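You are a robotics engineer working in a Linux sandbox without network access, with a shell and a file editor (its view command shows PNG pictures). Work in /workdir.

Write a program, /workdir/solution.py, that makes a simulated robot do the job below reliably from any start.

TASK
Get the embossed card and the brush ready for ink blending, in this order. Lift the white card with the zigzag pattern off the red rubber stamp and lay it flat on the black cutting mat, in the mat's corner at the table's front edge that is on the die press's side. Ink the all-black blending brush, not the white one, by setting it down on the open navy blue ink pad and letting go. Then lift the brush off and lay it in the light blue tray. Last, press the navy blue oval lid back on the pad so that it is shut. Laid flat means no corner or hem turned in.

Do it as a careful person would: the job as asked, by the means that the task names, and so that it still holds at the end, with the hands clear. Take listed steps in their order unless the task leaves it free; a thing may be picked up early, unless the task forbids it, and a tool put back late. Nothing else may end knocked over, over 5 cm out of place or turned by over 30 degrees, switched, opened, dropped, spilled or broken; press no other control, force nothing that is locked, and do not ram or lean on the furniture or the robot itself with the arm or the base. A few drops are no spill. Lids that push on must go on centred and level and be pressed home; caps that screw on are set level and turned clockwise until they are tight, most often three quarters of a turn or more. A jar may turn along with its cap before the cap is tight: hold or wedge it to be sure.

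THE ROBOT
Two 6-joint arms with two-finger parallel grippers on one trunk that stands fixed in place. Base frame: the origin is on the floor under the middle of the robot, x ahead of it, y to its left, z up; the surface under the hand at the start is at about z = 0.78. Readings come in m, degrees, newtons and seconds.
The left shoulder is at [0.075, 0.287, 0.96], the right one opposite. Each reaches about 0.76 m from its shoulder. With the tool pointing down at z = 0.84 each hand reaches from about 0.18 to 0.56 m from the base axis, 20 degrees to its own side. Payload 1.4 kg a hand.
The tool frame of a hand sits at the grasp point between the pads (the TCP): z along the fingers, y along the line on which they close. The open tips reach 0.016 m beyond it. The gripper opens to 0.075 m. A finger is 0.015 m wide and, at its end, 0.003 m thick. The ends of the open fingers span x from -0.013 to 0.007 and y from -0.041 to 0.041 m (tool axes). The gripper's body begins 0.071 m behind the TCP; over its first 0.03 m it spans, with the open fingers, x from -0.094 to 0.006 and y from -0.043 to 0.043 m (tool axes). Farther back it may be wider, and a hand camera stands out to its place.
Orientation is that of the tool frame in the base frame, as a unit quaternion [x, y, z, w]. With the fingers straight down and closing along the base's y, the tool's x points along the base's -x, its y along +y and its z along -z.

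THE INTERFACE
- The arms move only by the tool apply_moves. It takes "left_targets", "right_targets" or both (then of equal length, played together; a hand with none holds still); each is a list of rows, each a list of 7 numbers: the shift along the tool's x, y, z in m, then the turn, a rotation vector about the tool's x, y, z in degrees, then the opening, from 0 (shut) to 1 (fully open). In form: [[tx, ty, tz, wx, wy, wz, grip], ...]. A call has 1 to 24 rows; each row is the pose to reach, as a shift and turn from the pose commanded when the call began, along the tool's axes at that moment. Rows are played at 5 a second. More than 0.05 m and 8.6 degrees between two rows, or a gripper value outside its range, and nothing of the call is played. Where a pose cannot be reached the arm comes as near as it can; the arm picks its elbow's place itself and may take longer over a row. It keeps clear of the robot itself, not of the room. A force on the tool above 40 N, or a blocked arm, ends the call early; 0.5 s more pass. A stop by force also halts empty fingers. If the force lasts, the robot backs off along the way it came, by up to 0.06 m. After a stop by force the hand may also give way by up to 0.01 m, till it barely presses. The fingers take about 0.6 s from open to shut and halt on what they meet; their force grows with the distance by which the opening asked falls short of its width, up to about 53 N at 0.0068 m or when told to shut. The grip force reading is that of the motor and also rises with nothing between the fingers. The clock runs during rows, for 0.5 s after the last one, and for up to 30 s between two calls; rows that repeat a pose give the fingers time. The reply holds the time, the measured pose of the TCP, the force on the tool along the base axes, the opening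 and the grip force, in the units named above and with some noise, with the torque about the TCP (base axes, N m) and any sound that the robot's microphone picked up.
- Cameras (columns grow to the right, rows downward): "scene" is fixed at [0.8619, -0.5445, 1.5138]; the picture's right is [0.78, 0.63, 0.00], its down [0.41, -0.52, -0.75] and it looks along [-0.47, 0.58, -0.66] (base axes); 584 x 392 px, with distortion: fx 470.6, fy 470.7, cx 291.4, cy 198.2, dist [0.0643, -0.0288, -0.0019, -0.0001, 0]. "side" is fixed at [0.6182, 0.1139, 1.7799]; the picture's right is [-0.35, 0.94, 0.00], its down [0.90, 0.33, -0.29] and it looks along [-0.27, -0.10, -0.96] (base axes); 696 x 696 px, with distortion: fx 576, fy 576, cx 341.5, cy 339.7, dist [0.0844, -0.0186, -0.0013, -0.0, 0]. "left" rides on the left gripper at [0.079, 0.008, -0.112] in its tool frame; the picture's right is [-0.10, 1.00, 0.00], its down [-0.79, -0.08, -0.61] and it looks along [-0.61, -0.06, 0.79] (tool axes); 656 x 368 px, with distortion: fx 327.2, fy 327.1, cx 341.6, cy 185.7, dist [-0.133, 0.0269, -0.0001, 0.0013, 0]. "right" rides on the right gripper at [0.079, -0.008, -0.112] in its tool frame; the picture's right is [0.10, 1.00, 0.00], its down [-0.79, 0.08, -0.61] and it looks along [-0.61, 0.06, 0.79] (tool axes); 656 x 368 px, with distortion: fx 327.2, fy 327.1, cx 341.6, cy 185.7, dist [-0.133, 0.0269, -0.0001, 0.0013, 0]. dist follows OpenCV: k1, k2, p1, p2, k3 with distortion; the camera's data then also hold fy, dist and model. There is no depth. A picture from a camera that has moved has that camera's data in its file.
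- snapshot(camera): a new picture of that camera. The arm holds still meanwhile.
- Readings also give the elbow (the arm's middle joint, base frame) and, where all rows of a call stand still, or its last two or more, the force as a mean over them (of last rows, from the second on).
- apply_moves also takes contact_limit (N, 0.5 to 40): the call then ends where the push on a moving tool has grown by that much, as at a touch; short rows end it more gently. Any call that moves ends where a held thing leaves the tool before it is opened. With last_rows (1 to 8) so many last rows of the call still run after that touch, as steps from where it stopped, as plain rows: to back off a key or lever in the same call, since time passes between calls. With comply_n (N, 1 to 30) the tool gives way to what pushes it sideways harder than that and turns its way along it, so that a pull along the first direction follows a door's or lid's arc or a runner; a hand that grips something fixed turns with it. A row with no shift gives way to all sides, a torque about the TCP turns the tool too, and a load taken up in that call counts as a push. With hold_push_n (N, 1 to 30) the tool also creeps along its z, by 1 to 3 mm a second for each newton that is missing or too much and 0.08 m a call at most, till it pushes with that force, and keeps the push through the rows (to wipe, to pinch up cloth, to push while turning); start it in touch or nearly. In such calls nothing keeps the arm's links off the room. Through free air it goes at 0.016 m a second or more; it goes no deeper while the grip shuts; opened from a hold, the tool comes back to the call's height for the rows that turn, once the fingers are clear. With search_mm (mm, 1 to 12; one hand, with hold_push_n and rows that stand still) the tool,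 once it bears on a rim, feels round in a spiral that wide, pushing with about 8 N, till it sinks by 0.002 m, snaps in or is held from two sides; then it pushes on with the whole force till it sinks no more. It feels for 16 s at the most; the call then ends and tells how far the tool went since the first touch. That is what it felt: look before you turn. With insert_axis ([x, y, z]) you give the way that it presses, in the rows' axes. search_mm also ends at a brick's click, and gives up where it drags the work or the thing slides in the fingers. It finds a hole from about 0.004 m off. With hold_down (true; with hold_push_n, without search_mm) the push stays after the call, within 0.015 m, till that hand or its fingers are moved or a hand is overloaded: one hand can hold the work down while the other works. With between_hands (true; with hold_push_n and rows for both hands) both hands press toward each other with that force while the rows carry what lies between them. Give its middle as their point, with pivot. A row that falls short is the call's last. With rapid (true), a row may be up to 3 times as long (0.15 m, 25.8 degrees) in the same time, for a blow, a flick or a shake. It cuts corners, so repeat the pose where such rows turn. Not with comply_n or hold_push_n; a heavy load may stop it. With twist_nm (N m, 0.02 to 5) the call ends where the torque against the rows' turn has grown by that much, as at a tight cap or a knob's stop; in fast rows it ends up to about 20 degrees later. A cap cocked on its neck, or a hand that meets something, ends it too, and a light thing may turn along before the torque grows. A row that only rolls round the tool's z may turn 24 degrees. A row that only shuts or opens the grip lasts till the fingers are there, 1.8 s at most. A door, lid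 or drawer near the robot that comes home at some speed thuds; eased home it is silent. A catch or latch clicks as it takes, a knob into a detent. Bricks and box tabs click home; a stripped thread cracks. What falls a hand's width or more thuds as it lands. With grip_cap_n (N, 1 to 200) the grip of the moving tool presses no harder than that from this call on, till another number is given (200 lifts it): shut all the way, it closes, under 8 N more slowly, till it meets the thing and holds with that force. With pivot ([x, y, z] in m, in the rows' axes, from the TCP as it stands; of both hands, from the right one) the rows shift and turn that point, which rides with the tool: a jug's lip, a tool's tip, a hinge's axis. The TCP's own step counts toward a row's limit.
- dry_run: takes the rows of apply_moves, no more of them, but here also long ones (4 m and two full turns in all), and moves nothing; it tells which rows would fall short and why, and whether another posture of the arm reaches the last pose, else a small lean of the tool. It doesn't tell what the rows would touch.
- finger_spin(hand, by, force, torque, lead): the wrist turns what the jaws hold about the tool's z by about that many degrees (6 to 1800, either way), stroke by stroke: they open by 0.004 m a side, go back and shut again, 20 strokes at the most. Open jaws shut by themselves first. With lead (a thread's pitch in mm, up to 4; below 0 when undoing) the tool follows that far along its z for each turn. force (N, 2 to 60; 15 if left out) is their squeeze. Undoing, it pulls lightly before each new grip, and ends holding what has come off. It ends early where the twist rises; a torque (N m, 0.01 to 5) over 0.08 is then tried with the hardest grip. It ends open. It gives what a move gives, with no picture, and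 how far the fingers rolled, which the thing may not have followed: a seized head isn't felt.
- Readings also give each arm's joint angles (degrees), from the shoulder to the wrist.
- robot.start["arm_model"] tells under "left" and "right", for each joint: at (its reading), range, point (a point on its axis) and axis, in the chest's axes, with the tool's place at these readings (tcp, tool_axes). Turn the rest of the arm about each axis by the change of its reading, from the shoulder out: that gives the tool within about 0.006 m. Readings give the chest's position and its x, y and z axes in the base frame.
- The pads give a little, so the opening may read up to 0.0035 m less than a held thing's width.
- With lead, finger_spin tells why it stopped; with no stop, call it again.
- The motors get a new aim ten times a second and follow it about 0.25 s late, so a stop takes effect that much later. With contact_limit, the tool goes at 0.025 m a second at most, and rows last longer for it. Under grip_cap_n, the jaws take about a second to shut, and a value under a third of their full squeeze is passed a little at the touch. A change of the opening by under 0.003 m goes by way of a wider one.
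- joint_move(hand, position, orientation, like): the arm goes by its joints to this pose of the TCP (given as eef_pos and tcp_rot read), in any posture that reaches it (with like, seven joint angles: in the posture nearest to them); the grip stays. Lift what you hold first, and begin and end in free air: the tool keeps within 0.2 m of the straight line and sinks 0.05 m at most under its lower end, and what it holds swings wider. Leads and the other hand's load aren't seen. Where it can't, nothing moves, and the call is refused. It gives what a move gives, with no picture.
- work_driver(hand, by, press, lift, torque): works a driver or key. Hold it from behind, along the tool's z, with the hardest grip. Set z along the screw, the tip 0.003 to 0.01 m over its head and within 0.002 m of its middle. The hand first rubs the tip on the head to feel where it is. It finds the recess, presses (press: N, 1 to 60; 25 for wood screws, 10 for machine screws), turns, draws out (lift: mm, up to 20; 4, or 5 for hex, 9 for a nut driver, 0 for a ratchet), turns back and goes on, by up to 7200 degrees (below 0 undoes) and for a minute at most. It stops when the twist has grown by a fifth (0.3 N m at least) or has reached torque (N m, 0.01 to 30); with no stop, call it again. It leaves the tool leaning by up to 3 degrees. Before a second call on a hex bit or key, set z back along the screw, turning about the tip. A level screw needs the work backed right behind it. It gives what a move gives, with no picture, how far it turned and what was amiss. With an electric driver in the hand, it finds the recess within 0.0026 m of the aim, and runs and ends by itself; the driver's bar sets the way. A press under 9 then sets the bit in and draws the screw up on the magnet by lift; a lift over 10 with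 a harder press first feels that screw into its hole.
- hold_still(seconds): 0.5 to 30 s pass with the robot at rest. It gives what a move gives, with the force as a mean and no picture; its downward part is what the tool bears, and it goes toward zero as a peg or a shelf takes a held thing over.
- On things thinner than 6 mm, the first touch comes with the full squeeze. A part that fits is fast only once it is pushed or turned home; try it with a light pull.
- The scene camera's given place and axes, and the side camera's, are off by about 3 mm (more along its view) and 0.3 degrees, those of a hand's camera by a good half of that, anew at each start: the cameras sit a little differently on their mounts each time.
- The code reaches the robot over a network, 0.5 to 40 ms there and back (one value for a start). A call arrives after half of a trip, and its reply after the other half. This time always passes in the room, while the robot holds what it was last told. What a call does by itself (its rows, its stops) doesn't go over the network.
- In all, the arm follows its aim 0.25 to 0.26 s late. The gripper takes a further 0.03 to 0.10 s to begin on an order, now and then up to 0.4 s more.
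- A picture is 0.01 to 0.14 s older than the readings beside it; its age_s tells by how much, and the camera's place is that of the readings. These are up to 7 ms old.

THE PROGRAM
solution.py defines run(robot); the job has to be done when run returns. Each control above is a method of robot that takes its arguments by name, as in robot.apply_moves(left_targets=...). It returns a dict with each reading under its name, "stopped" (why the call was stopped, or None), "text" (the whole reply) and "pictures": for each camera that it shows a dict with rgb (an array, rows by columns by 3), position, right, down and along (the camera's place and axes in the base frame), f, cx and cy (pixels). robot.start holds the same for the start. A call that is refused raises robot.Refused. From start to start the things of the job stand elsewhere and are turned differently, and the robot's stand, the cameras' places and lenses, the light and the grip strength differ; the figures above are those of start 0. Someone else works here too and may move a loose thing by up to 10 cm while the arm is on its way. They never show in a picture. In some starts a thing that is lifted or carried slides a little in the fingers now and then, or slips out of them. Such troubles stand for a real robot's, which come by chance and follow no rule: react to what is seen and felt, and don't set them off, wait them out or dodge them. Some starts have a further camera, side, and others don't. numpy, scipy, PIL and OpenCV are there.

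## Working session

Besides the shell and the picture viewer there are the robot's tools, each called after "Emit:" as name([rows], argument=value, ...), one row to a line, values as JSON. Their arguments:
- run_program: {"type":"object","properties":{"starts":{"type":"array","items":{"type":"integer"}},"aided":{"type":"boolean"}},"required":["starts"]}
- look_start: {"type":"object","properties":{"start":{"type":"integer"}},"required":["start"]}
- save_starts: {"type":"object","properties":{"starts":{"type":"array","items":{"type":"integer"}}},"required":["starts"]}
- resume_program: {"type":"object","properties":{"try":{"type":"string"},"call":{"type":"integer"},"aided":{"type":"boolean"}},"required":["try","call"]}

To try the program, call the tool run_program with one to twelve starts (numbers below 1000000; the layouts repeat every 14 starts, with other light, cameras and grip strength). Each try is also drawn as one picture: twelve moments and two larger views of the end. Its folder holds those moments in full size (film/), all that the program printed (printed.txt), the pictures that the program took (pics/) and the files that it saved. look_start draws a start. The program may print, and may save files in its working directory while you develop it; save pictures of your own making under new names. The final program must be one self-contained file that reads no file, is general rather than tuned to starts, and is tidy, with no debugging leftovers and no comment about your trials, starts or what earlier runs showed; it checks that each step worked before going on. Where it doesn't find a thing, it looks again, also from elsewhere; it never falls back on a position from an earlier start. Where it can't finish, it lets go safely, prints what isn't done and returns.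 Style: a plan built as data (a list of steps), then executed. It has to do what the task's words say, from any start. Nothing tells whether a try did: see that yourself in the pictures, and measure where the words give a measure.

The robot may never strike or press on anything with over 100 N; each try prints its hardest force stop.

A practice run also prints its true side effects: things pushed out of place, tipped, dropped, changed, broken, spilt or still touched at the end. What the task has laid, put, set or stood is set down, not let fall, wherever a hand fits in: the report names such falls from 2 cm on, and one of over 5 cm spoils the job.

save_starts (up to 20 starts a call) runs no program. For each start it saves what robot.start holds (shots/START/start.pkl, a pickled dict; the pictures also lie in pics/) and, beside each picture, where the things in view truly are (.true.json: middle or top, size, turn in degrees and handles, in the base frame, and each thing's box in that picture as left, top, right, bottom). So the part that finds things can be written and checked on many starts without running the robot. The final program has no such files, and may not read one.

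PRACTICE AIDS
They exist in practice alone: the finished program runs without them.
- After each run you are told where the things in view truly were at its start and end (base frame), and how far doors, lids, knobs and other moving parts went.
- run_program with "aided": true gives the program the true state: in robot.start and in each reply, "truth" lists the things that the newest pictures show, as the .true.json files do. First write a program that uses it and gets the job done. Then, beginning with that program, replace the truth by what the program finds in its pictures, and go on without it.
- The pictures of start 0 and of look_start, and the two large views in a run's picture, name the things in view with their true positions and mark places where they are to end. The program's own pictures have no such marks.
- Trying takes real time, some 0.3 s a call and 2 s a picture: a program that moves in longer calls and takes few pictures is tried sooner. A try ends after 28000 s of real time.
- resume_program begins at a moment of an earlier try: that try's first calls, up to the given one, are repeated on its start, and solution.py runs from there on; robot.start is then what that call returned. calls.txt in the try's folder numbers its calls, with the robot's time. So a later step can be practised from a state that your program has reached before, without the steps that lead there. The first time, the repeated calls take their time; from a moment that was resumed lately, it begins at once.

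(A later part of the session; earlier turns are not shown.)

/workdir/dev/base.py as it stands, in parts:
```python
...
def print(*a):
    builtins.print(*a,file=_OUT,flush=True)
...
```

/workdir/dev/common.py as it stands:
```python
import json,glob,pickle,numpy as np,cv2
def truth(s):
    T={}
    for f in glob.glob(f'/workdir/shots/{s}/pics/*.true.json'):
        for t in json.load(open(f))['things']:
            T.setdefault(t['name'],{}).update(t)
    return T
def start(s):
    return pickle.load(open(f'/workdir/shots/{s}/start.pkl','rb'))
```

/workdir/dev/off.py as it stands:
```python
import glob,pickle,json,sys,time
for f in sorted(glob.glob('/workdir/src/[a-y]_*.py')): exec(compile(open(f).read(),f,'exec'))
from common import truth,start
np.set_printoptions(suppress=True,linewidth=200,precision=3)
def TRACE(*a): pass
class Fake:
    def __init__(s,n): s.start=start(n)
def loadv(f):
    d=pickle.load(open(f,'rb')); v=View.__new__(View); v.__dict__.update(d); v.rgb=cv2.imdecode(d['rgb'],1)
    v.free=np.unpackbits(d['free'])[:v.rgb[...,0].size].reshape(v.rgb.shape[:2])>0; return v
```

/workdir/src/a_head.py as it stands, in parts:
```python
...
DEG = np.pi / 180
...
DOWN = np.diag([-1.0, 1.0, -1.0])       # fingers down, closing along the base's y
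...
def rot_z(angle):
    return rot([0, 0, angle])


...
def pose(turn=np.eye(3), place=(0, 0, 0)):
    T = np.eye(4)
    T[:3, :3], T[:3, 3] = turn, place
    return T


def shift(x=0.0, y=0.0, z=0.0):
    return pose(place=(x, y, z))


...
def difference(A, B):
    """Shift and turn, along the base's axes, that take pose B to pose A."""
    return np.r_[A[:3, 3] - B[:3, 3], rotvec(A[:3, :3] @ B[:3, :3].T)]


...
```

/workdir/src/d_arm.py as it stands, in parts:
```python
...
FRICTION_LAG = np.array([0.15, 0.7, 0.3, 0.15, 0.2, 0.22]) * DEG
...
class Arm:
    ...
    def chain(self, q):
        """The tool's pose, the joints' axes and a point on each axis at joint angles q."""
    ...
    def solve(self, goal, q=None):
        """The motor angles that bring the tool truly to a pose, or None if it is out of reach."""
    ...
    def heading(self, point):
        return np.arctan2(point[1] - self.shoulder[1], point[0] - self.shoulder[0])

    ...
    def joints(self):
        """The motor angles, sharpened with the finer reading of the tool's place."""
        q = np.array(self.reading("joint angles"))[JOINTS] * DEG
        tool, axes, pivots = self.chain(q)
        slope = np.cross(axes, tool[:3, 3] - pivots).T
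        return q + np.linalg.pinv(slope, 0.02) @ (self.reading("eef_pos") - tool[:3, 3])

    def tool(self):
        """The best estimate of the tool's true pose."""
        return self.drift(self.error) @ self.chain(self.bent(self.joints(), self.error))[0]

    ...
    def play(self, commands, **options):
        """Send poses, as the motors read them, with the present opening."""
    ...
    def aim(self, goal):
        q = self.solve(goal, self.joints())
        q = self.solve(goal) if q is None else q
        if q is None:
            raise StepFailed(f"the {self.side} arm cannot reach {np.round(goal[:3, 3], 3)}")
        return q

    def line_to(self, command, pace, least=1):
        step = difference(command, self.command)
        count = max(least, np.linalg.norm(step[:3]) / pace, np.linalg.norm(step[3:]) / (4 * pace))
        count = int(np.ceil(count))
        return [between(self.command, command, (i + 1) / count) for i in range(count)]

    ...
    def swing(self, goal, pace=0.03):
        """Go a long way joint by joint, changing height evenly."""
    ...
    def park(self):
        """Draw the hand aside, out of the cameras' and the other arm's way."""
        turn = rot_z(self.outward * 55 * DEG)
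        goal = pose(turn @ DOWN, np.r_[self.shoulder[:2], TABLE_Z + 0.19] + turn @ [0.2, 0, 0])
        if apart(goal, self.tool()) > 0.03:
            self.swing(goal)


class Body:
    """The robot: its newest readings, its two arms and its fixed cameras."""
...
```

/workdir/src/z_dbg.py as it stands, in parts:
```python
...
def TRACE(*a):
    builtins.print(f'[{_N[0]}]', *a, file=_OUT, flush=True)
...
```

View /workdir/start0/pics/000_side.png

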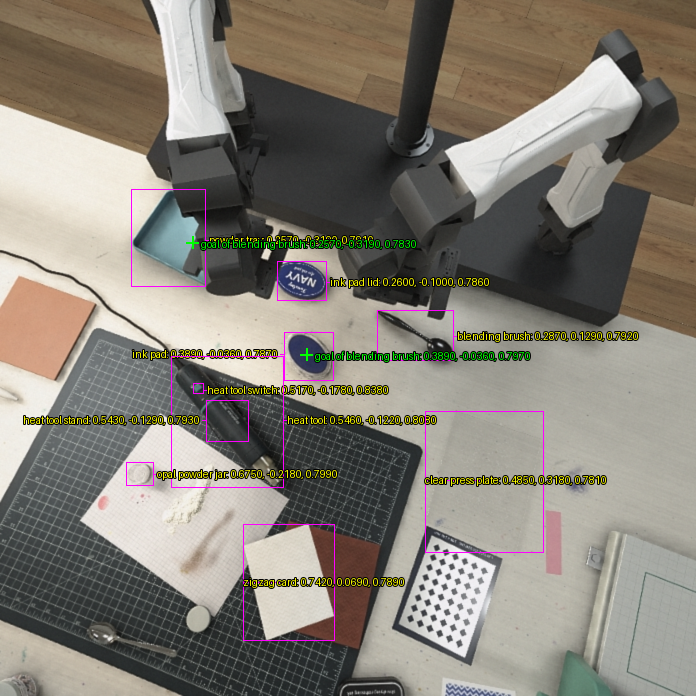

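View /workdir/start0/pics/000_scene.png

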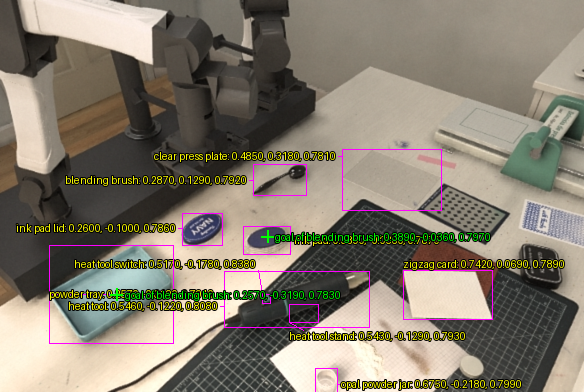

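```bash
cd /workdir; python -c "
import json
for t in json.load(open('shots/0/pics/000_side.true.json'))['things']: print(t)
print({k:v for k,v in json.load(open('shots/0/pics/000_side.true.json')).items() if k!='things'})
"; ls runs/003_start1 runs/003_start1/pics
```

```text
{'name': 'zigzag card', 'centre': [0.742, 0.069, 0.789], 'corners': [[0.831, 0.07, 0.789], [0.764, 0.155, 0.789], [0.654, 0.069, 0.789], [0.72, -0.016, 0.788]], 'top_z': 0.789, 'own_corners': [[0.654, 0.069, 0.789], [0.72, -0.016, 0.788], [0.831, 0.07, 0.789], [0.764, 0.155, 0.789]], 'lies_open': 1.0, 'box': [243, 524, 334, 640]}
{'name': 'near left corner of the cutting mat', 'top': [0.555, 0.105, 0.782], 'size': [0.18, 0.15], 'yaw': -90.0}
{'name': 'blending brush', 'centre': [0.287, 0.129, 0.792], 'size': [0.153, 0.035, 0.026], 'yaw': 76.0, 'tilt': 0, 'foot_top_z': [0.779, 0.805], 'box': [377, 310, 453, 360]}
{'name': 'ink pad', 'centre': [0.389, -0.036, 0.787], 'size': [0.102, 0.072, 0.014], 'yaw': -116.0, 'tilt': 0, 'foot_top_z': [0.78, 0.794], 'box': [284, 332, 333, 380]}
{'name': 'powder tray', 'top': [0.257, -0.319, 0.783], 'size': [0.17, 0.125], 'yaw': -98.0}
{'name': 'ink pad lid', 'centre': [0.26, -0.1, 0.786], 'size': [0.098, 0.068, 0.012], 'yaw': -90.0, 'tilt': 0, 'foot_top_z': [0.78, 0.792], 'box': [277, 261, 326, 300]}
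{'name': 'heat tool switch', 'centre': [0.517, -0.178, 0.838], 'handles': [[0.517, -0.178, 0.839]], 'moves': 'slides', 'axis': [0.47, 0.88, -0.03], 'now': 0.0, 'shut_open': [0.0, 0.01], 'box': [193, 383, 203, 393]}
{'name': 'powder tray', 'centre': [0.257, -0.319, 0.791], 'size': [0.18, 0.135, 0.022], 'yaw': -98.0, 'tilt': 0, 'foot_top_z': [0.78, 0.802], 'box': [131, 189, 205, 286]}
{'name': 'heat tool', 'centre': [0.546, -0.122, 0.808], 'size': [0.276, 0.052, 0.046], 'yaw': 62.0, 'tilt': 2, 'foot_top_z': [0.781, 0.836], 'box': [171, 356, 283, 487]}
{'name': 'heat tool stand', 'centre': [0.543, -0.129, 0.793], 'handles': [[0.515, -0.123, 0.789]], 'moves': 'turns', 'axis': [0.88, -0.47, 0.01], 'pivot': [0.557, -0.102, 0.808], 'now': -0.0, 'shut_open': [0.0, 80.0], 'box': [206, 400, 248, 441]}
{'name': 'clear press plate', 'centre': [0.485, 0.318, 0.781], 'size': [0.15, 0.19, 0.003], 'yaw': -88.0, 'tilt': 0, 'foot_top_z': [0.78, 0.783], 'box': [425, 411, 543, 552]}
{'name': 'opal powder jar', 'centre': [0.675, -0.218, 0.799], 'size': [0.034, 0.034, 0.032], 'yaw': -152.0, 'tilt': 0, 'foot_top_z': [0.783, 0.815], 'box': [126, 462, 153, 485]}
{'time_s': 0.0}
runs/003_start1:
calls.txt
film
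film.png
grid.pkl
log.pkl
out.txt
pics
printed.txt
reg_side.pkl
solution.py

runs/003_start1/pics:
000_left.json
000_left.png
000_right.json
000_right.png
000_scene.json
000_scene.png
000_side.json
000_side.png
004_scene.json
004_scene.png
005_side.json
005_side.png
007_left.json
007_left.png
009_left.json
009_left.png
012_left.json
012_left.png
014_left.json
014_left.png
017_left.json
017_left.png
019_left.json
019_left.png
022_left.json
022_left.png
024_left.json
024_left.png
026_left.json
026_left.png
028_left.json
028_left.png
031_left.json
031_left.png
033_left.json
033_left.png
035_left.json
035_left.png
038_left.json
038_left.png
040_left.json
040_left.png
043_left.json
043_left.png
045_left.json
045_left.png
048_left.json
048_left.png
052_right.json
052_right.png
054_right.json
054_right.png
056_right.json
056_right.png
059_right.json
059_right.png
061_right.json
061_right.png
064_right.json
064_right.png
066_right.json
066_right.png
069_right.json
069_right.png
071_right.json
071_right.png
073_right.json
073_right.png
076_right.json
076_right.png
078_right.json
078_right.png
080_right.json
080_right.png
083_right.json
083_right.png
085_right.json
085_right.png
088_right.json
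088_right.png
090_right.json
090_right.png
093_right.json
093_right.png
```

```bash
cd /workdir; grep settle runs/007_start1/out.txt | head -24; cat > dev/e4.py <<'EOF'
def run(robot):
    body = Body(robot); L, R = body.arms
    R.park()
    log = []
    for p in [(0.36, 0.05, 0.86), (0.26, -0.08, 0.86)]:
        g = pose(rot_z(L.heading(p)) @ DOWN, p)
        L.swing(g); t = L.aim(g)
        amp = np.array([1.0, 3.0, 2.0, 1.2, 1.2, 1.2]) * DEG
        seq = np.r_[np.linspace(0, 1, 11), np.linspace(1, -1, 41), np.linspace(-1, 1, 21), 0, 0, -1, 0, 1, 0.5, 0, -0.5, -1]
        for k in seq:
            L.play([L.chain(t + k * amp)[0]])
            log.append((t, t + k * amp, L.joints(), body.readings['time_s']))
    pickle.dump(log, open('fr.pkl', 'wb'))
EOF
cd src; cat a_head.py b_view.py d_arm.py ../dev/e4.py z_dbg.py > ../solution.py
```

```text
[12]   settle 0 [ 2.4 -0.3  2.3] [-0.3 -0.4 -0.3] [-0.15  0.7  -0.3  -0.15 -0.2  -0.22] [-2.9, 0.3, 2.5]
[13]   settle 1 [-1.3  0.2 -0.1] [0.2 0.1 0. ] [-0.32  0.87 -0.86 -0.15 -0.71 -0.33] [-7.0, 1.0, 2.6]
[14]   settle 2 [-0.2 -2.7  2.2] [-0.2 -0.2 -0.3] [-0.32 -0.7   0.3   0.15  0.2  -0.43] [-0.1, 0.5, -0.9]
[15]   settle 3 [1.1 0.4 2.5] [-0.1 -0.1 -0.1] [ 0.15 -0.86  0.3  -0.15 -0.2   0.22] [1.3, 0.2, -1.4]
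[16]   settle 4 [ 0.6 -1.3  0.8] [ 0.  -0.3 -0. ] [-0.15 -1.01 -0.3   0.26 -0.41 -0.22] [-3.2, -0.6, -2.1]
[17]   settle 5 [-0.2  0.8 -0.2] [-0.   0.1 -0. ] [ 0.15  0.7  -0.43 -0.15  0.2  -0.22] [-5.8, 2.1, 1.1]
[18]   settle 6 [-0.3 -1.3  0.9] [ 0.   0.1 -0.1] [-0.15  0.7   0.3  -0.15 -0.2  -0.22] [1.3, -1.1, 1.1]
[19]   settle 0 [ 1.5  0.3 -0.9] [-0.  -0.1  0.2] [ 0.15  0.7  -0.3  -0.15 -0.2  -0.22] [-6.3, 0.3, 2.9]
[20]   settle 1 [-0.9 -0.2 -0.6] [0.1 0.3 0.1] [ 0.15  1.08 -0.79 -0.15  0.2   0.22] [-5.4, 1.8, 1.5]
[21]   settle 2 [-1.4  0.3 -1.7] [ 0.1  0.4 -0.1] [ 0.15 -0.7   0.3   0.15  0.28  0.32] [4.9, -1.6, -0.9]
[23]   settle 0 [-1.  -0.3 -1.4] [-0.   0.2 -0.2] [-0.15 -0.7   0.3  -0.15 -0.2  -0.22] [7.4, -2.0, -3.6]
[25]   settle 0 [-0.9  0.1 -1.1] [-0.   0.2 -0.3] [-0.15 -0.7   0.3  -0.15 -0.2  -0.22] [5.6, -2.6, -1.4]
[27]   settle 0 [-1.5  0.1 -0.7] [-0.2  0.3 -0.1] [-0.15 -0.7   0.3  -0.15 -0.2  -0.22] [3.5, -1.1, -0.7]
[29]   settle 0 [-0.8  0.  -1. ] [-0.1  0.3 -0. ] [-0.15 -0.7   0.3  -0.15 -0.2  -0.22] [4.3, -2.4, -1.7]
[35]   settle 0 [ 2.5 -0.1  2.7] [-0.1 -0.5 -0.1] [ 0.15  0.7  -0.3  -0.15  0.    0.  ] [-3.0, -0.1, 3.2]
[36]   settle 1 [-1.5 -0.8 -2. ] [ 0.1  0.2 -0.1] [-0.15  0.7  -0.74 -0.29 -0.2   0.  ] [-5.1, 0.4, 1.5]
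[37]   settle 2 [-0.2  0.9  0.3] [ 0.1  0.2 -0. ] [ 0.15  0.8   0.3  -0.29 -0.2   0.  ] [1.4, -0.2, 0.8]
[38]   settle 3 [1.3 0.2 1.9] [ 0.  -0.4  0.2] [-0.15 -0.7   0.3   0.27 -0.3  -0.22] [-0.2, 0.2, -0.6]
[39]   settle 4 [-0.2 -1.3  0.4] [ 0.  -0.1 -0.2] [-0.15 -0.77  0.3  -0.15  0.2  -0.22] [0.1, -0.6, -1.7]
[40]   settle 5 [0.6 0.8 0.7] [-0.1 -0.   0. ] [ 0.15 -0.77  0.3   0.15  0.2  -0.22] [2.8, -0.5, -0.3]
[41]   settle 6 [-0.2 -1.3 -1. ] [-0.1  0.1 -0.1] [-0.15 -0.77 -0.3   0.15 -0.2  -0.22] [3.4, -1.6, -4.6]
[43]   settle 0 [ 2.  -0.5  1. ] [-0.1 -0.3  0. ] [ 0.15  0.7  -0.3  -0.15  0.2   0.22] [-4.0, 0.8, 2.7]
[44]   settle 1 [-0.5  0.4  1.1] [-0.   0.   0.1] [ 0.15  0.91 -0.73 -0.28  0.2   0.22] [-4.9, 2.0, 3.5]
[45]   settle 2 [-0.4 -0.2  0. ] [ 0.  -0.   0.1] [ 0.15 -0.7   0.3   0.15  0.2   0.22] [3.8, -0.9, -3.3]
```

Emit:
run_program(starts=[1,3], aided=true)

```text
start 1: the program ran to its end; ended at 128 s after 167 calls; force stops 0; side effects: none; picture: runs/008_start1/film.png
truly, at the start (base frame, m): zigzag card middle [0.742, 0.069, 0.789], its own corners [[0.654, 0.069, 0.789], [0.72, -0.016, 0.788], [0.831, 0.07, 0.789], [0.764, 0.155, 0.789]], 100% lying open; near left corner of the cutting mat top [0.555, 0.105, 0.782], turned -90.0 degrees; blending brush middle [0.245, 0.132, 0.792], turned -43.0 degrees; ink pad middle [0.401, -0.035, 0.787], turned 96.0 degrees; powder tray top [0.332, -0.323, 0.783], turned -167.0 degrees; ink pad lid middle [0.26, -0.1, 0.786], turned -90.0 degrees; powder tray middle [0.332, -0.323, 0.791], turned -167.0 degrees; heat tool switch middle [0.517, -0.178, 0.838], slid to 0.0 (shut 0.0, open 0.01); heat tool middle [0.546, -0.122, 0.808], turned 62.0 degrees; heat tool stand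 middle [0.543, -0.129, 0.793], turned to -0.0 degrees (shut 0.0, open 80.0); clear press plate middle [0.485, 0.318, 0.781], turned -88.0 degrees; opal powder jar middle [0.675, -0.218, 0.799], turned -152.0 degrees
truly, at the end (base frame, m): zigzag card middle [0.742, 0.069, 0.789], its own corners [[0.654, 0.069, 0.789], [0.72, -0.016, 0.788], [0.831, 0.07, 0.789], [0.764, 0.155, 0.789]], 100% lying open; near left corner of the cutting mat top [0.555, 0.105, 0.782], turned -90.0 degrees; blending brush middle [0.245, 0.132, 0.792], turned -43.0 degrees; ink pad middle [0.401, -0.035, 0.787], turned 96.0 degrees; powder tray top [0.332, -0.323, 0.783], turned -167.0 degrees; ink pad lid middle [0.26, -0.1, 0.786], turned -90.0 degrees; heat tool switch middle [0.517, -0.178, 0.838], slid to 0.0 (shut 0.0, open 0.01); powder tray middle [0.332, -0.323, 0.791], turned -167.0 degrees; heat tool middle [0.546, -0.122, 0.808], turned 62.0 degrees; heat tool stand middle [0.543, -0.129, 0.793], turned to -0.0 degrees (shut 0.0, open 80.0); heatproof tile middle [0.508, -0.505, 0.783], turned -90.0 degrees; opal powder jar middle [0.675, -0.218, 0.799], turned -152.0 degrees; heat tool cord middle [0.495, -0.691, 0.785]; graph paper middle [0.702, -0.128, 0.783], its own corners [[0.63, 0.024, 0.783], [0.574, -0.237, 0.783], [0.774, -0.28, 0.783], [0.83, -0.019, 0.783]], 100% lying open; cutting mat middle [0.706, -0.102, 0.781], turned -90.0 degrees
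truly, parts that move: heat tool switch slides from 0 (shut) to 10 (open) mm: 0 at the start, 0 to 0 on the way, 0 at the end; heat tool stand turns from 0 (shut) to 80 (open) degrees: -0 at the start, -0 to -0 on the way, -0 at the end

start 3: the program ran to its end; ended at 132 s after 167 calls; force stops 0; side effects: none; picture: runs/008_start3/film.png
truly, at the start (base frame, m): zigzag card middle [0.742, 0.069, 0.789], its own corners [[0.654, 0.069, 0.789], [0.72, -0.016, 0.788], [0.831, 0.07, 0.789], [0.764, 0.155, 0.789]], 100% lying open; near left corner of the cutting mat top [0.555, 0.105, 0.782], turned -90.0 degrees; blending brush middle [0.289, 0.082, 0.792], turned 49.0 degrees; ink pad middle [0.385, -0.067, 0.787], turned -98.0 degrees; powder tray top [0.29, -0.309, 0.783], turned 79.0 degrees; ink pad lid middle [0.26, -0.1, 0.786], turned -90.0 degrees; powder tray middle [0.29, -0.309, 0.791], turned 79.0 degrees; heat tool switch middle [0.517, -0.178, 0.838], slid to 0.0 (shut 0.0, open 0.01); heat tool middle [0.546, -0.122, 0.808], turned 62.0 degrees; heat tool stand middle [0.543, -0.129, 0.793], turned to -0.0 degrees (shut 0.0, open 80.0); clear press plate middle [0.485, 0.318, 0.781], turned -88.0 degrees; opal powder jar middle [0.675, -0.218, 0.799], turned -152.0 degrees; heatproof tile middle [0.508, -0.505, 0.783], turned -90.0 degrees
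truly, at the end (base frame, m): zigzag card middle [0.742, 0.069, 0.789], its own corners [[0.654, 0.069, 0.789], [0.72, -0.016, 0.788], [0.831, 0.07, 0.789], [0.764, 0.155, 0.789]], 100% lying open; near left corner of the cutting mat top [0.555, 0.105, 0.782], turned -90.0 degrees; blending brush middle [0.289, 0.082, 0.792], turned 49.0 degrees; ink pad middle [0.385, -0.067, 0.787], turned -98.0 degrees; powder tray top [0.29, -0.309, 0.783], turned 79.0 degrees; ink pad lid middle [0.26, -0.1, 0.786], turned -90.0 degrees; powder tray middle [0.29, -0.309, 0.791], turned 79.0 degrees; heat tool switch middle [0.517, -0.178, 0.838], slid to 0.0 (shut 0.0, open 0.01); heat tool middle [0.546, -0.122, 0.808], turned 62.0 degrees; heat tool stand middle [0.543, -0.129, 0.793], turned to -0.0 degrees (shut 0.0, open 80.0); heatproof tile middle [0.508, -0.505, 0.783], turned -90.0 degrees; heat tool cord middle [0.495, -0.691, 0.785]; opal powder jar middle [0.675, -0.218, 0.799], turned -152.0 degrees; graph paper middle [0.702, -0.128, 0.783], its own corners [[0.63, 0.024, 0.783], [0.574, -0.237, 0.783], [0.774, -0.28, 0.783], [0.83, -0.019, 0.783]], 100% lying open
truly, parts that move: heat tool switch slides from 0 (shut) to 10 (open) mm: 0 at the start, 0 to 0 on the way, 0 at the end; heat tool stand turns from 0 (shut) to 80 (open) degrees: -0 at the start, -0 to -0 on the way, -0 at the end
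```

```bash
cd /workdir; python -c "import matplotlib" ; cat > dev/t6.py <<'EOF'
import pickle,numpy as np,cv2
im=np.full((4*200,6*200,3),255,np.uint8)
r=0
for s in (1,3):
    log=pickle.load(open(f'runs/008_start{s}/fr.pkl','rb'))
    for h in (0,1):
        l=log[h*82:(h+1)*82]
        c=np.degrees([x[1]-x[0] for x in l]); q=np.degrees([x[2]-x[0] for x in l])
        print(s,h,'lag down',np.round((c-q)[40:52].mean(0),2),np.round((c-q)[40:52].std(0),2),'lag up',np.round((c-q)[67:73].mean(0),2))
        for j in range(6):
            A=np.abs(c[:,j]).max()*1.1
            P=np.c_[j*200+100+c[:,j]/A*100, r*200+100-q[:,j]/A*100].astype(np.int32)
            cv2.line(im,(j*200,r*200+200),(j*200+200,r*200),(200,200,200),1)
            cv2.polylines(im,[P[:73]],False,(0,0,0),1); cv2.polylines(im,[P[72:]],False,(0,0,255),1)
        r+=1
cv2.imwrite('dev/t.png',im)
EOF
python dev/t6.py
```

```text
1 0 lag down [-0.24 -0.81  0.07 -0.28 -0.4  -0.39] [0.07 0.16 0.14 0.19 0.13 0.1 ] lag up [ 0.18  0.82 -0.13  0.1   0.36  0.21]
1 1 lag down [-0.34 -1.07  0.59 -0.66 -0.52 -0.5 ] [0.03 0.1  0.18 0.16 0.11 0.12] lag up [ 0.11  0.64  0.26 -0.36  0.28  0.2 ]
3 0 lag down [-0.22 -0.76 -0.14 -0.27 -0.31 -0.41] [0.03 0.1  0.1  0.11 0.08 0.09] lag up [0.2  0.77 0.05 0.   0.25 0.13]
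3 1 lag down [-0.36 -1.    0.3  -0.45 -0.4  -0.47] [0.08 0.18 0.17 0.18 0.11 0.11] lag up [ 0.16  0.61  0.26 -0.21  0.3   0.11]Traceback (most recent call last):
  File "<string>", line 1, in <module>
    import matplotlib
ModuleNotFoundError: No module named 'matplotlib'
```

View /workdir/dev/t.png

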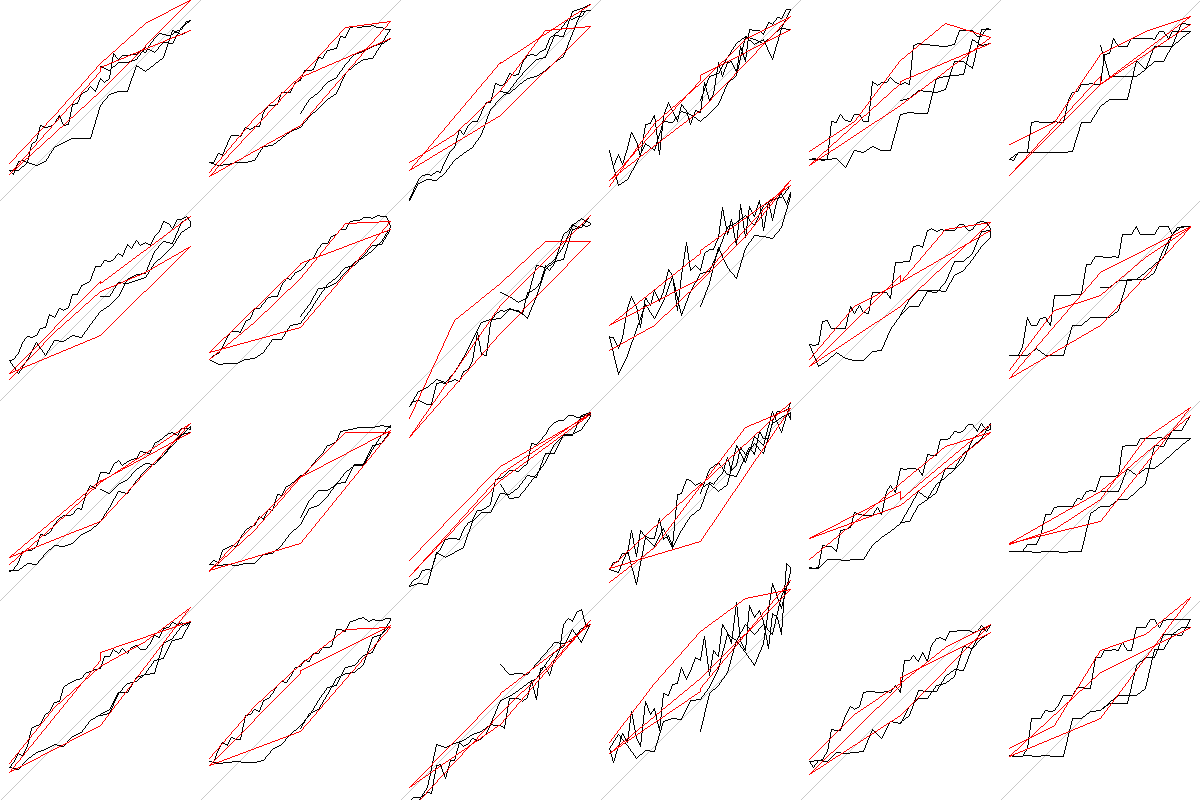

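```bash
cd /workdir/dev; cat > t6.py <<'EOF'
from off import *
b=Body(Fake(1)); L=b.arms[0]
log=pickle.load(open('../runs/008_start1/fr.pkl','rb'))
prev=None
for i,(t,c,q,tt) in enumerate(log[:60]):
    d=difference(L.chain(q)[0],L.chain(c)[0]); e=difference(L.chain(c)[0],L.chain(t)[0])
    print(i,(e[:3]*1000).round(1),'err',(d[:3]*1000).round(1),(d[3:]/DEG).round(2),((q-t)/DEG).round(2),tt)
EOF
python t6.py
```

```text
0 [0. 0. 0.] err [-2.1 -2.2  2.2] [-0.19 -0.2   0.35] [ 0.37 -0.45  0.18 -0.01 -0.    0.71] 6.5
1 [-1.9  1.  -2.6] err [-1.2 -1.5  2.3] [-0.19 -0.06 -0.03] [0.32 0.   0.14 0.31 0.01 0.31] 7.2
2 [-3.8  2.  -5.1] err [-0.7 -1.8  2.6] [-0.3  -0.17 -0.14] [0.41 0.24 0.33 0.35 0.12 0.31] 7.9
3 [-5.6  3.1 -7.6] err [-0.6 -1.4  2.8] [-0.36 -0.05 -0.16] [0.41 0.57 0.46 0.56 0.12 0.31] 8.6
4 [ -7.5   4.1 -10.1] err [ 0.2 -1.8  4.1] [-0.6  -0.12 -0.2 ] [0.44 0.73 0.52 0.74 0.1  0.31] 9.3
5 [ -9.5   5.2 -12.5] err [ 0.1 -2.3  3.4] [-0.65 -0.03 -0.26] [0.58 1.18 0.64 0.83 0.13 0.4 ] 10.1
6 [-11.4   6.3 -15. ] err [ 1.7 -1.5  3.1] [-0.54 -0.31  0.07] [0.52 1.51 0.83 0.8  0.51 0.71] 10.8
7 [-13.3   7.4 -17.4] err [ 2.6 -2.7  4.5] [-0.93 -0.57 -0.04] [0.63 1.59 0.96 0.75 0.51 0.71] 11.5
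8 [-15.2   8.5 -19.7] err [ 1.7 -1.8  4.2] [-0.99 -0.29 -0.04] [0.62 1.78 1.46 0.85 0.41 0.71] 12.2
9 [-17.2   9.7 -22.1] err [ 1.4 -0.6  4.6] [-0.66 -0.51 -0.16] [0.8  1.86 1.95 0.96 0.93 0.81] 13.0
10 [-19.1  10.8 -24.4] err [ 1.4 -0.9  4.1] [-0.68 -0.35 -0.15] [0.87 2.34 1.97 1.18 0.94 0.9 ] 13.8
11 [-19.1  10.8 -24.4] err [ 1.4 -0.9  4.2] [-0.68 -0.35 -0.15] [0.87 2.33 1.96 1.19 0.94 0.9 ] 14.5
12 [-18.1  10.2 -23.2] err [ 0.4 -0.2  3.1] [-0.42 -0.15 -0.14] [0.87 2.32 1.97 1.2  0.94 0.9 ] 15.2
13 [-17.2   9.7 -22.1] err [ 0.5 -0.1  1.7] [-0.37 -0.03 -0.03] [0.78 2.4  1.83 1.08 0.83 0.9 ] 15.9
14 [-16.2   9.1 -20.9] err [-0.5  0.6  0.7] [-0.11  0.16 -0.02] [0.77 2.39 1.84 1.1  0.84 0.9 ] 16.6
15 [-15.2   8.5 -19.7] err [-0.7  1.1 -0.8] [0.14 0.23 0.03] [0.72 2.45 1.78 1.   0.92 0.91] 17.4
16 [-14.3   8.  -18.6] err [-1.6  1.9 -1.9] [ 0.4   0.44 -0.05] [0.71 2.43 1.79 1.02 0.92 0.81] 18.1
17 [-13.3   7.4 -17.4] err [-1.6  1.4 -2.8] [0.45 0.4  0.04] [0.72 2.43 1.64 0.87 0.91 0.91] 18.8
18 [-12.3   6.8 -16.2] err [-2.3  1.6 -3.4] [0.64 0.53 0.04] [0.73 2.4  1.54 0.92 0.91 0.91] 19.5
19 [-11.4   6.3 -15. ] err [-2.9  1.8 -4.4] [0.69 0.79 0.  ] [0.68 2.41 1.44 0.92 0.73 0.8 ] 20.2
20 [-10.4   5.7 -13.8] err [-3.2  2.3 -5.1] [0.86 0.91 0.09] [0.6  2.38 1.34 0.93 0.72 0.81] 21.0
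21 [ -9.5   5.2 -12.5] err [-1.   0.9 -4. ] [0.47 0.37 0.18] [0.53 2.07 1.11 0.51 0.71 0.81] 21.7
22 [ -8.5   4.7 -11.3] err [-2.5  1.7 -5.1] [0.83 0.7  0.17] [0.54 2.11 1.06 0.7  0.71 0.81] 22.4
23 [ -7.5   4.1 -10.1] err [-1.2  0.7 -3.8] [0.54 0.24 0.22] [0.5  1.69 0.97 0.36 0.73 0.81] 23.1
24 [-6.6  3.6 -8.9] err [-2.6  1.7 -4.7] [0.87 0.54 0.23] [0.5  1.65 0.99 0.5  0.72 0.81] 23.9
25 [-5.6  3.1 -7.6] err [-3.4  2.2 -5.8] [1.09 0.71 0.14] [0.49 1.64 0.97 0.49 0.73 0.7 ] 24.6
26 [-4.7  2.5 -6.4] err [-2.7  1.4 -5.1] [0.96 0.46 0.16] [0.49 1.38 0.82 0.31 0.73 0.7 ] 25.3
27 [-3.8  2.  -5.1] err [-2.9  1.7 -5.5] [1.17 0.59 0.2 ] [0.45 1.41 0.55 0.49 0.75 0.7 ] 26.0
28 [-2.8  1.5 -3.8] err [-2.3  0.1 -4.5] [0.86 0.18 0.26] [0.51 1.01 0.54 0.07 0.72 0.81] 26.7
29 [-1.9  1.  -2.6] err [-2.7  1.  -5.7] [0.66 0.64 0.36] [ 0.23  0.96  0.59 -0.01  0.21  0.61] 27.5
30 [-0.9  0.5 -1.3] err [-3.3  1.6 -6.1] [0.93 0.85 0.4 ] [0.19 0.98 0.34 0.23 0.23 0.6 ] 28.2
31 [0. 0. 0.] err [-2.4  0.5 -5.5] [ 0.67  0.48 -0.03] [ 0.24  0.65  0.32 -0.17  0.21  0.21] 28.9
32 [ 0.9 -0.5  1.3] err [-2.8  1.9 -6.4] [0.92 0.67 0.12] [ 0.1   0.57  0.36 -0.14  0.22  0.21] 29.6
33 [ 1.9 -1.   2.6] err [-1.2 -0.  -4.3] [0.63 0.11 0.09] [ 0.15  0.25 -0.04 -0.33  0.3   0.21] 30.3
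34 [ 2.8 -1.5  3.9] err [-2.6  1.1 -5.5] [0.95 0.52 0.15] [ 0.09  0.25 -0.05 -0.13  0.23  0.21] 31.1
35 [ 3.7 -2.   5.2] err [-2.7  1.2 -6. ] [1.1  0.6  0.19] [ 0.07  0.26 -0.27 -0.06  0.24  0.2 ] 31.8
36 [ 4.6 -2.4  6.5] err [-1.1  0.5 -4.1] [0.79 0.2  0.22] [-0.04 -0.14 -0.48 -0.28  0.2   0.11] 32.5
37 [ 5.6 -2.9  7.9] err [-2.4  1.5 -5.1] [1.13 0.45 0.23] [-0.05 -0.17 -0.47 -0.14  0.24  0.1 ] 33.2
38 [ 6.5 -3.4  9.2] err [-3.2  1.9 -5.9] [0.96 0.99 0.35] [-0.27 -0.2  -0.57 -0.03 -0.29  0.01] 34.0
39 [ 7.4 -3.8 10.5] err [-2.3  1.3 -5.3] [0.85 0.74 0.07] [-0.28 -0.4  -0.76 -0.21 -0.29 -0.29] 34.7
40 [ 8.3 -4.3 11.9] err [-1.7 -0.  -4.2] [ 0.61  0.22 -0.01] [-0.17 -0.87 -0.65 -0.72 -0.19 -0.29] 35.4
41 [ 9.2 -4.8 13.2] err [-2.3  0.9 -3.7] [0.91 0.5  0.09] [-0.26 -0.89 -1.04 -0.21 -0.19 -0.29] 36.1
42 [10.1 -5.2 14.6] err [-2.4  0.7 -4.3] [0.9  0.55 0.13] [-0.29 -0.97 -1.14 -0.31 -0.28 -0.29] 36.9
43 [11.  -5.7 16. ] err [-2.5  0.6 -5.2] [1.05 0.63 0.16] [-0.3  -0.92 -1.32 -0.33 -0.28 -0.29] 37.6
44 [11.9 -6.1 17.3] err [-0.6 -1.1 -3.9] [0.74 0.04 0.17] [-0.28 -1.2  -1.59 -0.75 -0.19 -0.29] 38.3
45 [12.8 -6.5 18.7] err [-1.7  0.6 -5.5] [1.05 0.51 0.34] [-0.45 -1.17 -1.57 -0.55 -0.3  -0.29] 39.0
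46 [13.7 -7.  20.1] err [-2.4  1.2 -6.4] [1.3  0.71 0.39] [-0.48 -1.18 -1.67 -0.43 -0.28 -0.29] 39.7
47 [14.6 -7.4 21.5] err [-2.2  1.2 -6.2] [0.9  0.86 0.17] [-0.69 -1.44 -1.65 -0.64 -0.78 -0.69] 40.5
48 [15.5 -7.8 22.9] err [-2.1  0.5 -5.1] [0.75 0.61 0.16] [-0.66 -1.82 -1.65 -0.86 -0.79 -0.69] 41.2
49 [16.4 -8.3 24.3] err [-3.1  1.1 -6.5] [1.05 0.9  0.19] [-0.67 -1.76 -1.74 -0.72 -0.79 -0.69] 41.9
50 [17.3 -8.7 25.7] err [-1.4  0.9 -4.9] [0.86 0.54 0.25] [-0.82 -2.06 -2.   -0.88 -0.77 -0.8 ] 42.6
51 [18.1 -9.1 27.2] err [-2.4  1.  -5.5] [1.09 0.78 0.23] [-0.78 -2.06 -2.19 -0.67 -0.79 -0.79] 43.3
52 [18.1 -9.1 27.2] err [-2.3  0.9 -5.4] [1.07 0.75 0.23] [-0.77 -2.07 -2.2  -0.68 -0.79 -0.79] 44.1
53 [16.4 -8.3 24.3] err [-0.5 -0.1 -3.6] [0.48 0.21 0.29] [-0.77 -2.15 -1.84 -1.13 -0.79 -0.69] 44.8
54 [14.6 -7.4 21.5] err [ 0.3 -0.8 -1.3] [ 0.14 -0.07  0.18] [-0.69 -2.13 -1.75 -1.05 -0.78 -0.69] 45.5
55 [12.8 -6.5 18.7] err [ 1.6 -1.   1.3] [-0.18 -0.31  0.17] [-0.72 -2.08 -1.77 -0.84 -0.77 -0.7 ] 46.2
56 [11.  -5.7 16. ] err [ 1.4 -1.1  3.4] [-0.45 -0.29  0.09] [-0.68 -2.06 -1.59 -0.57 -0.89 -0.69] 47.0
57 [ 9.2 -4.8 13.2] err [ 2.1 -1.7  4.5] [-0.6  -0.64 -0.08] [-0.52 -1.98 -1.33 -0.66 -0.67 -0.7 ] 47.7
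58 [ 7.4 -3.8 10.5] err [ 1.3 -1.   3.7] [-0.48 -0.28 -0.15] [-0.47 -1.52 -1.18 -0.29 -0.69 -0.69] 48.4
59 [ 5.6 -2.9  7.9] err [ 2.5 -1.6  5.8] [-0.81 -0.63 -0.22] [-0.42 -1.51 -1.05 -0.3  -0.61 -0.68] 49.1
```

```bash
cd /workdir; cat > dev/e4.py <<'EOF'
def sett(self, goal, var):
    target = self.aim(goal); hist = []
    for attempt in range(8):
        miss = target - self.joints()
        if attempt == 0:
            w = np.clip(miss / (0.4 * DEG), -1, 1)
            self.lead = w * FRICTION_LAG + (1 - np.abs(w)) * self.lead
            extra = np.zeros(3)
        elif var == 0:
            way = np.sign(miss) * (np.abs(miss) > 0.18 * DEG)
            lead = self.lead + miss * 0.8
            self.lead = np.where((way != 0) & (way * lead < 0.6 * FRICTION_LAG), way * 0.6 * FRICTION_LAG, lead)
        elif var == 1:
            self.lead = self.lead + 0.8 * miss
        elif var == 2:
            extra = extra + left[:3] * [0.8, 0.8, 1.2]
        elif var == 3:
            extra = extra + left[:3] * [1.1, 1.1, 1.6]
        self.play(self.line_to(shift(*extra) @ self.chain(target + self.lead)[0], 0.005, least=2))
        left = difference(goal, self.tool()); hist.append(left)
    return np.array(hist)
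def run(robot):
    body = Body(robot); L, R = body.arms
    R.park(); rng = np.random.default_rng(0); H = {}
    for p in [(0.36, 0.05, 0.86), (0.26, -0.08, 0.86), (0.3, 0.2, 0.86), (0.42, -0.02, 0.86)]:
        for var in range(4):
            for k in range(2):
                g = pose(rot_z(L.heading(p) + rng.uniform(-1, 1)) @ DOWN, p)
                if L.solve(g) is None: g = pose(rot_z(L.heading(p) + 1.5) @ DOWN, p)
                L.swing(shift(*rng.normal(0, 0.005, 2), 0.02) @ g)
                H.setdefault(var, []).append(sett(L, g, var))
    for var in H:
        h = np.array(H[var])
        TRACE(var, 'xy', (np.sqrt((h[:, :, :2] ** 2).sum(2).mean(0)) * 1000).round(1), 'z', (np.sqrt((h[:, :, 2] ** 2).mean(0)) * 1000).round(1), 'ang', (np.sqrt((h[:, :, 3:] ** 2).sum(2).mean(0)) / DEG).round(1), 'under', (h[:, :, 2].max() * 1000).round(1),
              'n', [int(np.r_[np.nonzero((np.linalg.norm(x[:, :2], axis=1) < 0.0007) & (np.abs(x[:, 2]) < 0.001))[0], 9][0]) for x in h])
EOF
cd src; cat a_head.py b_view.py d_arm.py ../dev/e4.py z_dbg.py > ../solution.py
```

```text
(no output)
```

Emit:
run_program(starts=[1,3], aided=true)

```text
start 1: the program crashed; ended at 303 s after 271 calls; force stops 0; side effects: none; picture: runs/009_start1/film.png
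truly, at the start (base frame, m): zigzag card middle [0.742, 0.069, 0.789], its own corners [[0.654, 0.069, 0.789], [0.72, -0.016, 0.788], [0.831, 0.07, 0.789], [0.764, 0.155, 0.789]], 100% lying open; near left corner of the cutting mat top [0.555, 0.105, 0.782], turned -90.0 degrees; blending brush middle [0.245, 0.132, 0.792], turned -43.0 degrees; ink pad middle [0.401, -0.035, 0.787], turned 96.0 degrees; powder tray top [0.332, -0.323, 0.783], turned -167.0 degrees; ink pad lid middle [0.26, -0.1, 0.786], turned -90.0 degrees; powder tray middle [0.332, -0.323, 0.791], turned -167.0 degrees; heat tool switch middle [0.517, -0.178, 0.838], slid to 0.0 (shut 0.0, open 0.01); heat tool middle [0.546, -0.122, 0.808], turned 62.0 degrees; heat tool stand middle [0.543, -0.129, 0.793], turned to -0.0 degrees (shut 0.0, open 80.0); clear press plate middle [0.485, 0.318, 0.781], turned -88.0 degrees; opal powder jar middle [0.675, -0.218, 0.799], turned -152.0 degrees
truly, at the end (base frame, m): zigzag card middle [0.742, 0.069, 0.789], its own corners [[0.654, 0.069, 0.789], [0.72, -0.016, 0.788], [0.831, 0.07, 0.789], [0.764, 0.155, 0.789]], 100% lying open; near left corner of the cutting mat top [0.555, 0.105, 0.782], turned -90.0 degrees; blending brush middle [0.245, 0.132, 0.792], turned -43.0 degrees; ink pad middle [0.401, -0.035, 0.787], turned 96.0 degrees; powder tray top [0.332, -0.323, 0.783], turned -167.0 degrees; heat tool middle [0.546, -0.122, 0.808], turned 62.0 degrees; heat tool stand middle [0.543, -0.129, 0.793], turned to -0.0 degrees (shut 0.0, open 80.0); heat tool switch middle [0.517, -0.178, 0.838], slid to 0.0 (shut 0.0, open 0.01); ink pad lid middle [0.26, -0.1, 0.786], turned -90.0 degrees; powder tray middle [0.332, -0.323, 0.791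], turned -167.0 degrees; cutting mat middle [0.706, -0.102, 0.781], turned -90.0 degrees; graph paper middle [0.702, -0.128, 0.783], its own corners [[0.63, 0.024, 0.783], [0.574, -0.237, 0.783], [0.774, -0.28, 0.783], [0.83, -0.019, 0.783]], 100% lying open; opal powder jar middle [0.675, -0.218, 0.799], turned -152.0 degrees; rubber background stamp middle [0.727, 0.122, 0.785], turned -83.0 degrees; clear press plate middle [0.485, 0.318, 0.781], turned -88.0 degrees; heatproof tile middle [0.508, -0.505, 0.783], turned -90.0 degrees
truly, parts that move: heat tool switch slides from 0 (shut) to 10 (open) mm: 0 at the start, 0 to 0 on the way, 0 at the end; heat tool stand turns from 0 (shut) to 80 (open) degrees: -0 at the start, -0 to -0 on the way, -0 at the end
Traceback (most recent call last):
  File "solution.py", line 596, in run
    _run(SPY)
    ~~~~^^^^^
  File "solution.py", line 543, in run
    L.swing(shift(*rng.normal(0, 0.005, 2), 0.02) @ g)
    ~~~~~~~^^^^^^^^^^^^^^^^^^^^^^^^^^^^^^^^^^^^^^^^^^^
  File "solution.py", line 449, in swing
    start, end = self.joints(), self.aim(goal)
                                ~~~~~~~~^^^^^^
  File "solution.py", line 432, in aim
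    raise StepFailed(f"the {self.side} arm cannot reach {np.round(goal[:3, 3], 3)}")
<run_path>.StepFailed: the left arm cannot reach [ 0.428 -0.022  0.88 ]

start 3: the program crashed; ended at 309 s after 271 calls; force stops 0; side effects: none; picture: runs/009_start3/film.png
truly, at the start (base frame, m): zigzag card middle [0.742, 0.069, 0.789], its own corners [[0.654, 0.069, 0.789], [0.72, -0.016, 0.788], [0.831, 0.07, 0.789], [0.764, 0.155, 0.789]], 100% lying open; near left corner of the cutting mat top [0.555, 0.105, 0.782], turned -90.0 degrees; blending brush middle [0.289, 0.082, 0.792], turned 49.0 degrees; ink pad middle [0.385, -0.067, 0.787], turned -98.0 degrees; powder tray top [0.29, -0.309, 0.783], turned 79.0 degrees; ink pad lid middle [0.26, -0.1, 0.786], turned -90.0 degrees; powder tray middle [0.29, -0.309, 0.791], turned 79.0 degrees; heat tool switch middle [0.517, -0.178, 0.838], slid to 0.0 (shut 0.0, open 0.01); heat tool middle [0.546, -0.122, 0.808], turned 62.0 degrees; heat tool stand middle [0.543, -0.129, 0.793], turned to -0.0 degrees (shut 0.0, open 80.0); clear press plate middle [0.485, 0.318, 0.781], turned -88.0 degrees; opal powder jar middle [0.675, -0.218, 0.799], turned -152.0 degrees; heatproof tile middle [0.508, -0.505, 0.783], turned -90.0 degrees
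truly, at the end (base frame, m): zigzag card middle [0.742, 0.069, 0.789], its own corners [[0.654, 0.069, 0.789], [0.72, -0.016, 0.788], [0.831, 0.07, 0.789], [0.764, 0.155, 0.789]], 100% lying open; near left corner of the cutting mat top [0.555, 0.105, 0.782], turned -90.0 degrees; blending brush middle [0.289, 0.082, 0.792], turned 49.0 degrees; ink pad middle [0.385, -0.067, 0.787], turned -98.0 degrees; powder tray top [0.29, -0.309, 0.783], turned 79.0 degrees; heat tool middle [0.546, -0.122, 0.808], turned 62.0 degrees; heat tool stand middle [0.543, -0.129, 0.793], turned to -0.0 degrees (shut 0.0, open 80.0); heat tool switch middle [0.517, -0.178, 0.838], slid to 0.0 (shut 0.0, open 0.01); ink pad lid middle [0.26, -0.1, 0.786], turned -90.0 degrees; powder tray middle [0.29, -0.309, 0.791], turned 79.0 degrees; cutting mat middle [0.706, -0.102, 0.781], turned -90.0 degrees; graph paper middle [0.702, -0.128, 0.783], its own corners [[0.63, 0.024, 0.783], [0.574, -0.237, 0.783], [0.774, -0.28, 0.783], [0.83, -0.019, 0.783]], 100% lying open; opal powder jar middle [0.675, -0.218, 0.799], turned -152.0 degrees; rubber background stamp middle [0.727, 0.122, 0.785], turned -83.0 degrees; clear press plate middle [0.485, 0.318, 0.781], turned -88.0 degrees; heatproof tile middle [0.508, -0.505, 0.783], turned -90.0 degrees
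truly, parts that move: heat tool switch slides from 0 (shut) to 10 (open) mm: 0 at the start, 0 to 0 on the way, 0 at the end; heat tool stand turns from 0 (shut) to 80 (open) degrees: -0 at the start, -0 to -0 on the way, -0 at the end
Traceback (most recent call last):
  File "solution.py", line 596, in run
    _run(SPY)
    ~~~~^^^^^
  File "solution.py", line 543, in run
    L.swing(shift(*rng.normal(0, 0.005, 2), 0.02) @ g)
    ~~~~~~~^^^^^^^^^^^^^^^^^^^^^^^^^^^^^^^^^^^^^^^^^^^
  File "solution.py", line 449, in swing
    start, end = self.joints(), self.aim(goal)
                                ~~~~~~~~^^^^^^
  File "solution.py", line 432, in aim
    raise StepFailed(f"the {self.side} arm cannot reach {np.round(goal[:3, 3], 3)}")
<run_path>.StepFailed: the left arm cannot reach [ 0.428 -0.022  0.88 ]
```

```bash
cd /workdir; cat runs/009*/out.txt
```

```text
[271] Traceback (most recent call last):
  File "solution.py", line 596, in run
    _run(SPY)
    ~~~~^^^^^
  File "solution.py", line 543, in run
    L.swing(shift(*rng.normal(0, 0.005, 2), 0.02) @ g)
    ~~~~~~~^^^^^^^^^^^^^^^^^^^^^^^^^^^^^^^^^^^^^^^^^^^
  File "solution.py", line 449, in swing
    start, end = self.joints(), self.aim(goal)
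                                ~~~~~~~~^^^^^^
  File "solution.py", line 432, in aim
    raise StepFailed(f"the {self.side} arm cannot reach {np.round(goal[:3, 3], 3)}")
<run_path>.StepFailed: the left arm cannot reach [ 0.428 -0.022  0.88 ]

[271] Traceback (most recent call last):
  File "solution.py", line 596, in run
    _run(SPY)
    ~~~~^^^^^
  File "solution.py", line 543, in run
    L.swing(shift(*rng.normal(0, 0.005, 2), 0.02) @ g)
    ~~~~~~~^^^^^^^^^^^^^^^^^^^^^^^^^^^^^^^^^^^^^^^^^^^
  File "solution.py", line 449, in swing
    start, end = self.joints(), self.aim(goal)
                                ~~~~~~~~^^^^^^
  File "solution.py", line 432, in aim
    raise StepFailed(f"the {self.side} arm cannot reach {np.round(goal[:3, 3], 3)}")
<run_path>.StepFailed: the left arm cannot reach [ 0.428 -0.022  0.88 ]
```

```bash
cd /workdir; sed -i 's/(0.42, -0.02, 0.86)/(0.45, 0.12, 0.84)/; s/for k in range(2):/for k in range(3):/' dev/e4.py; cat > build.sh <<'EOF'
#!/bin/bash
# usage: build.sh runfile  (debug build)
cd /workdir/src; cat [a-y]_*.py $([ -n "$1" ] && echo ../dev/$1) z_dbg.py > ../solution.py; python -m py_compile ../solution.py
EOF
chmod +x build.sh; ./build.sh e4.py
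```

```text
(no output)
```

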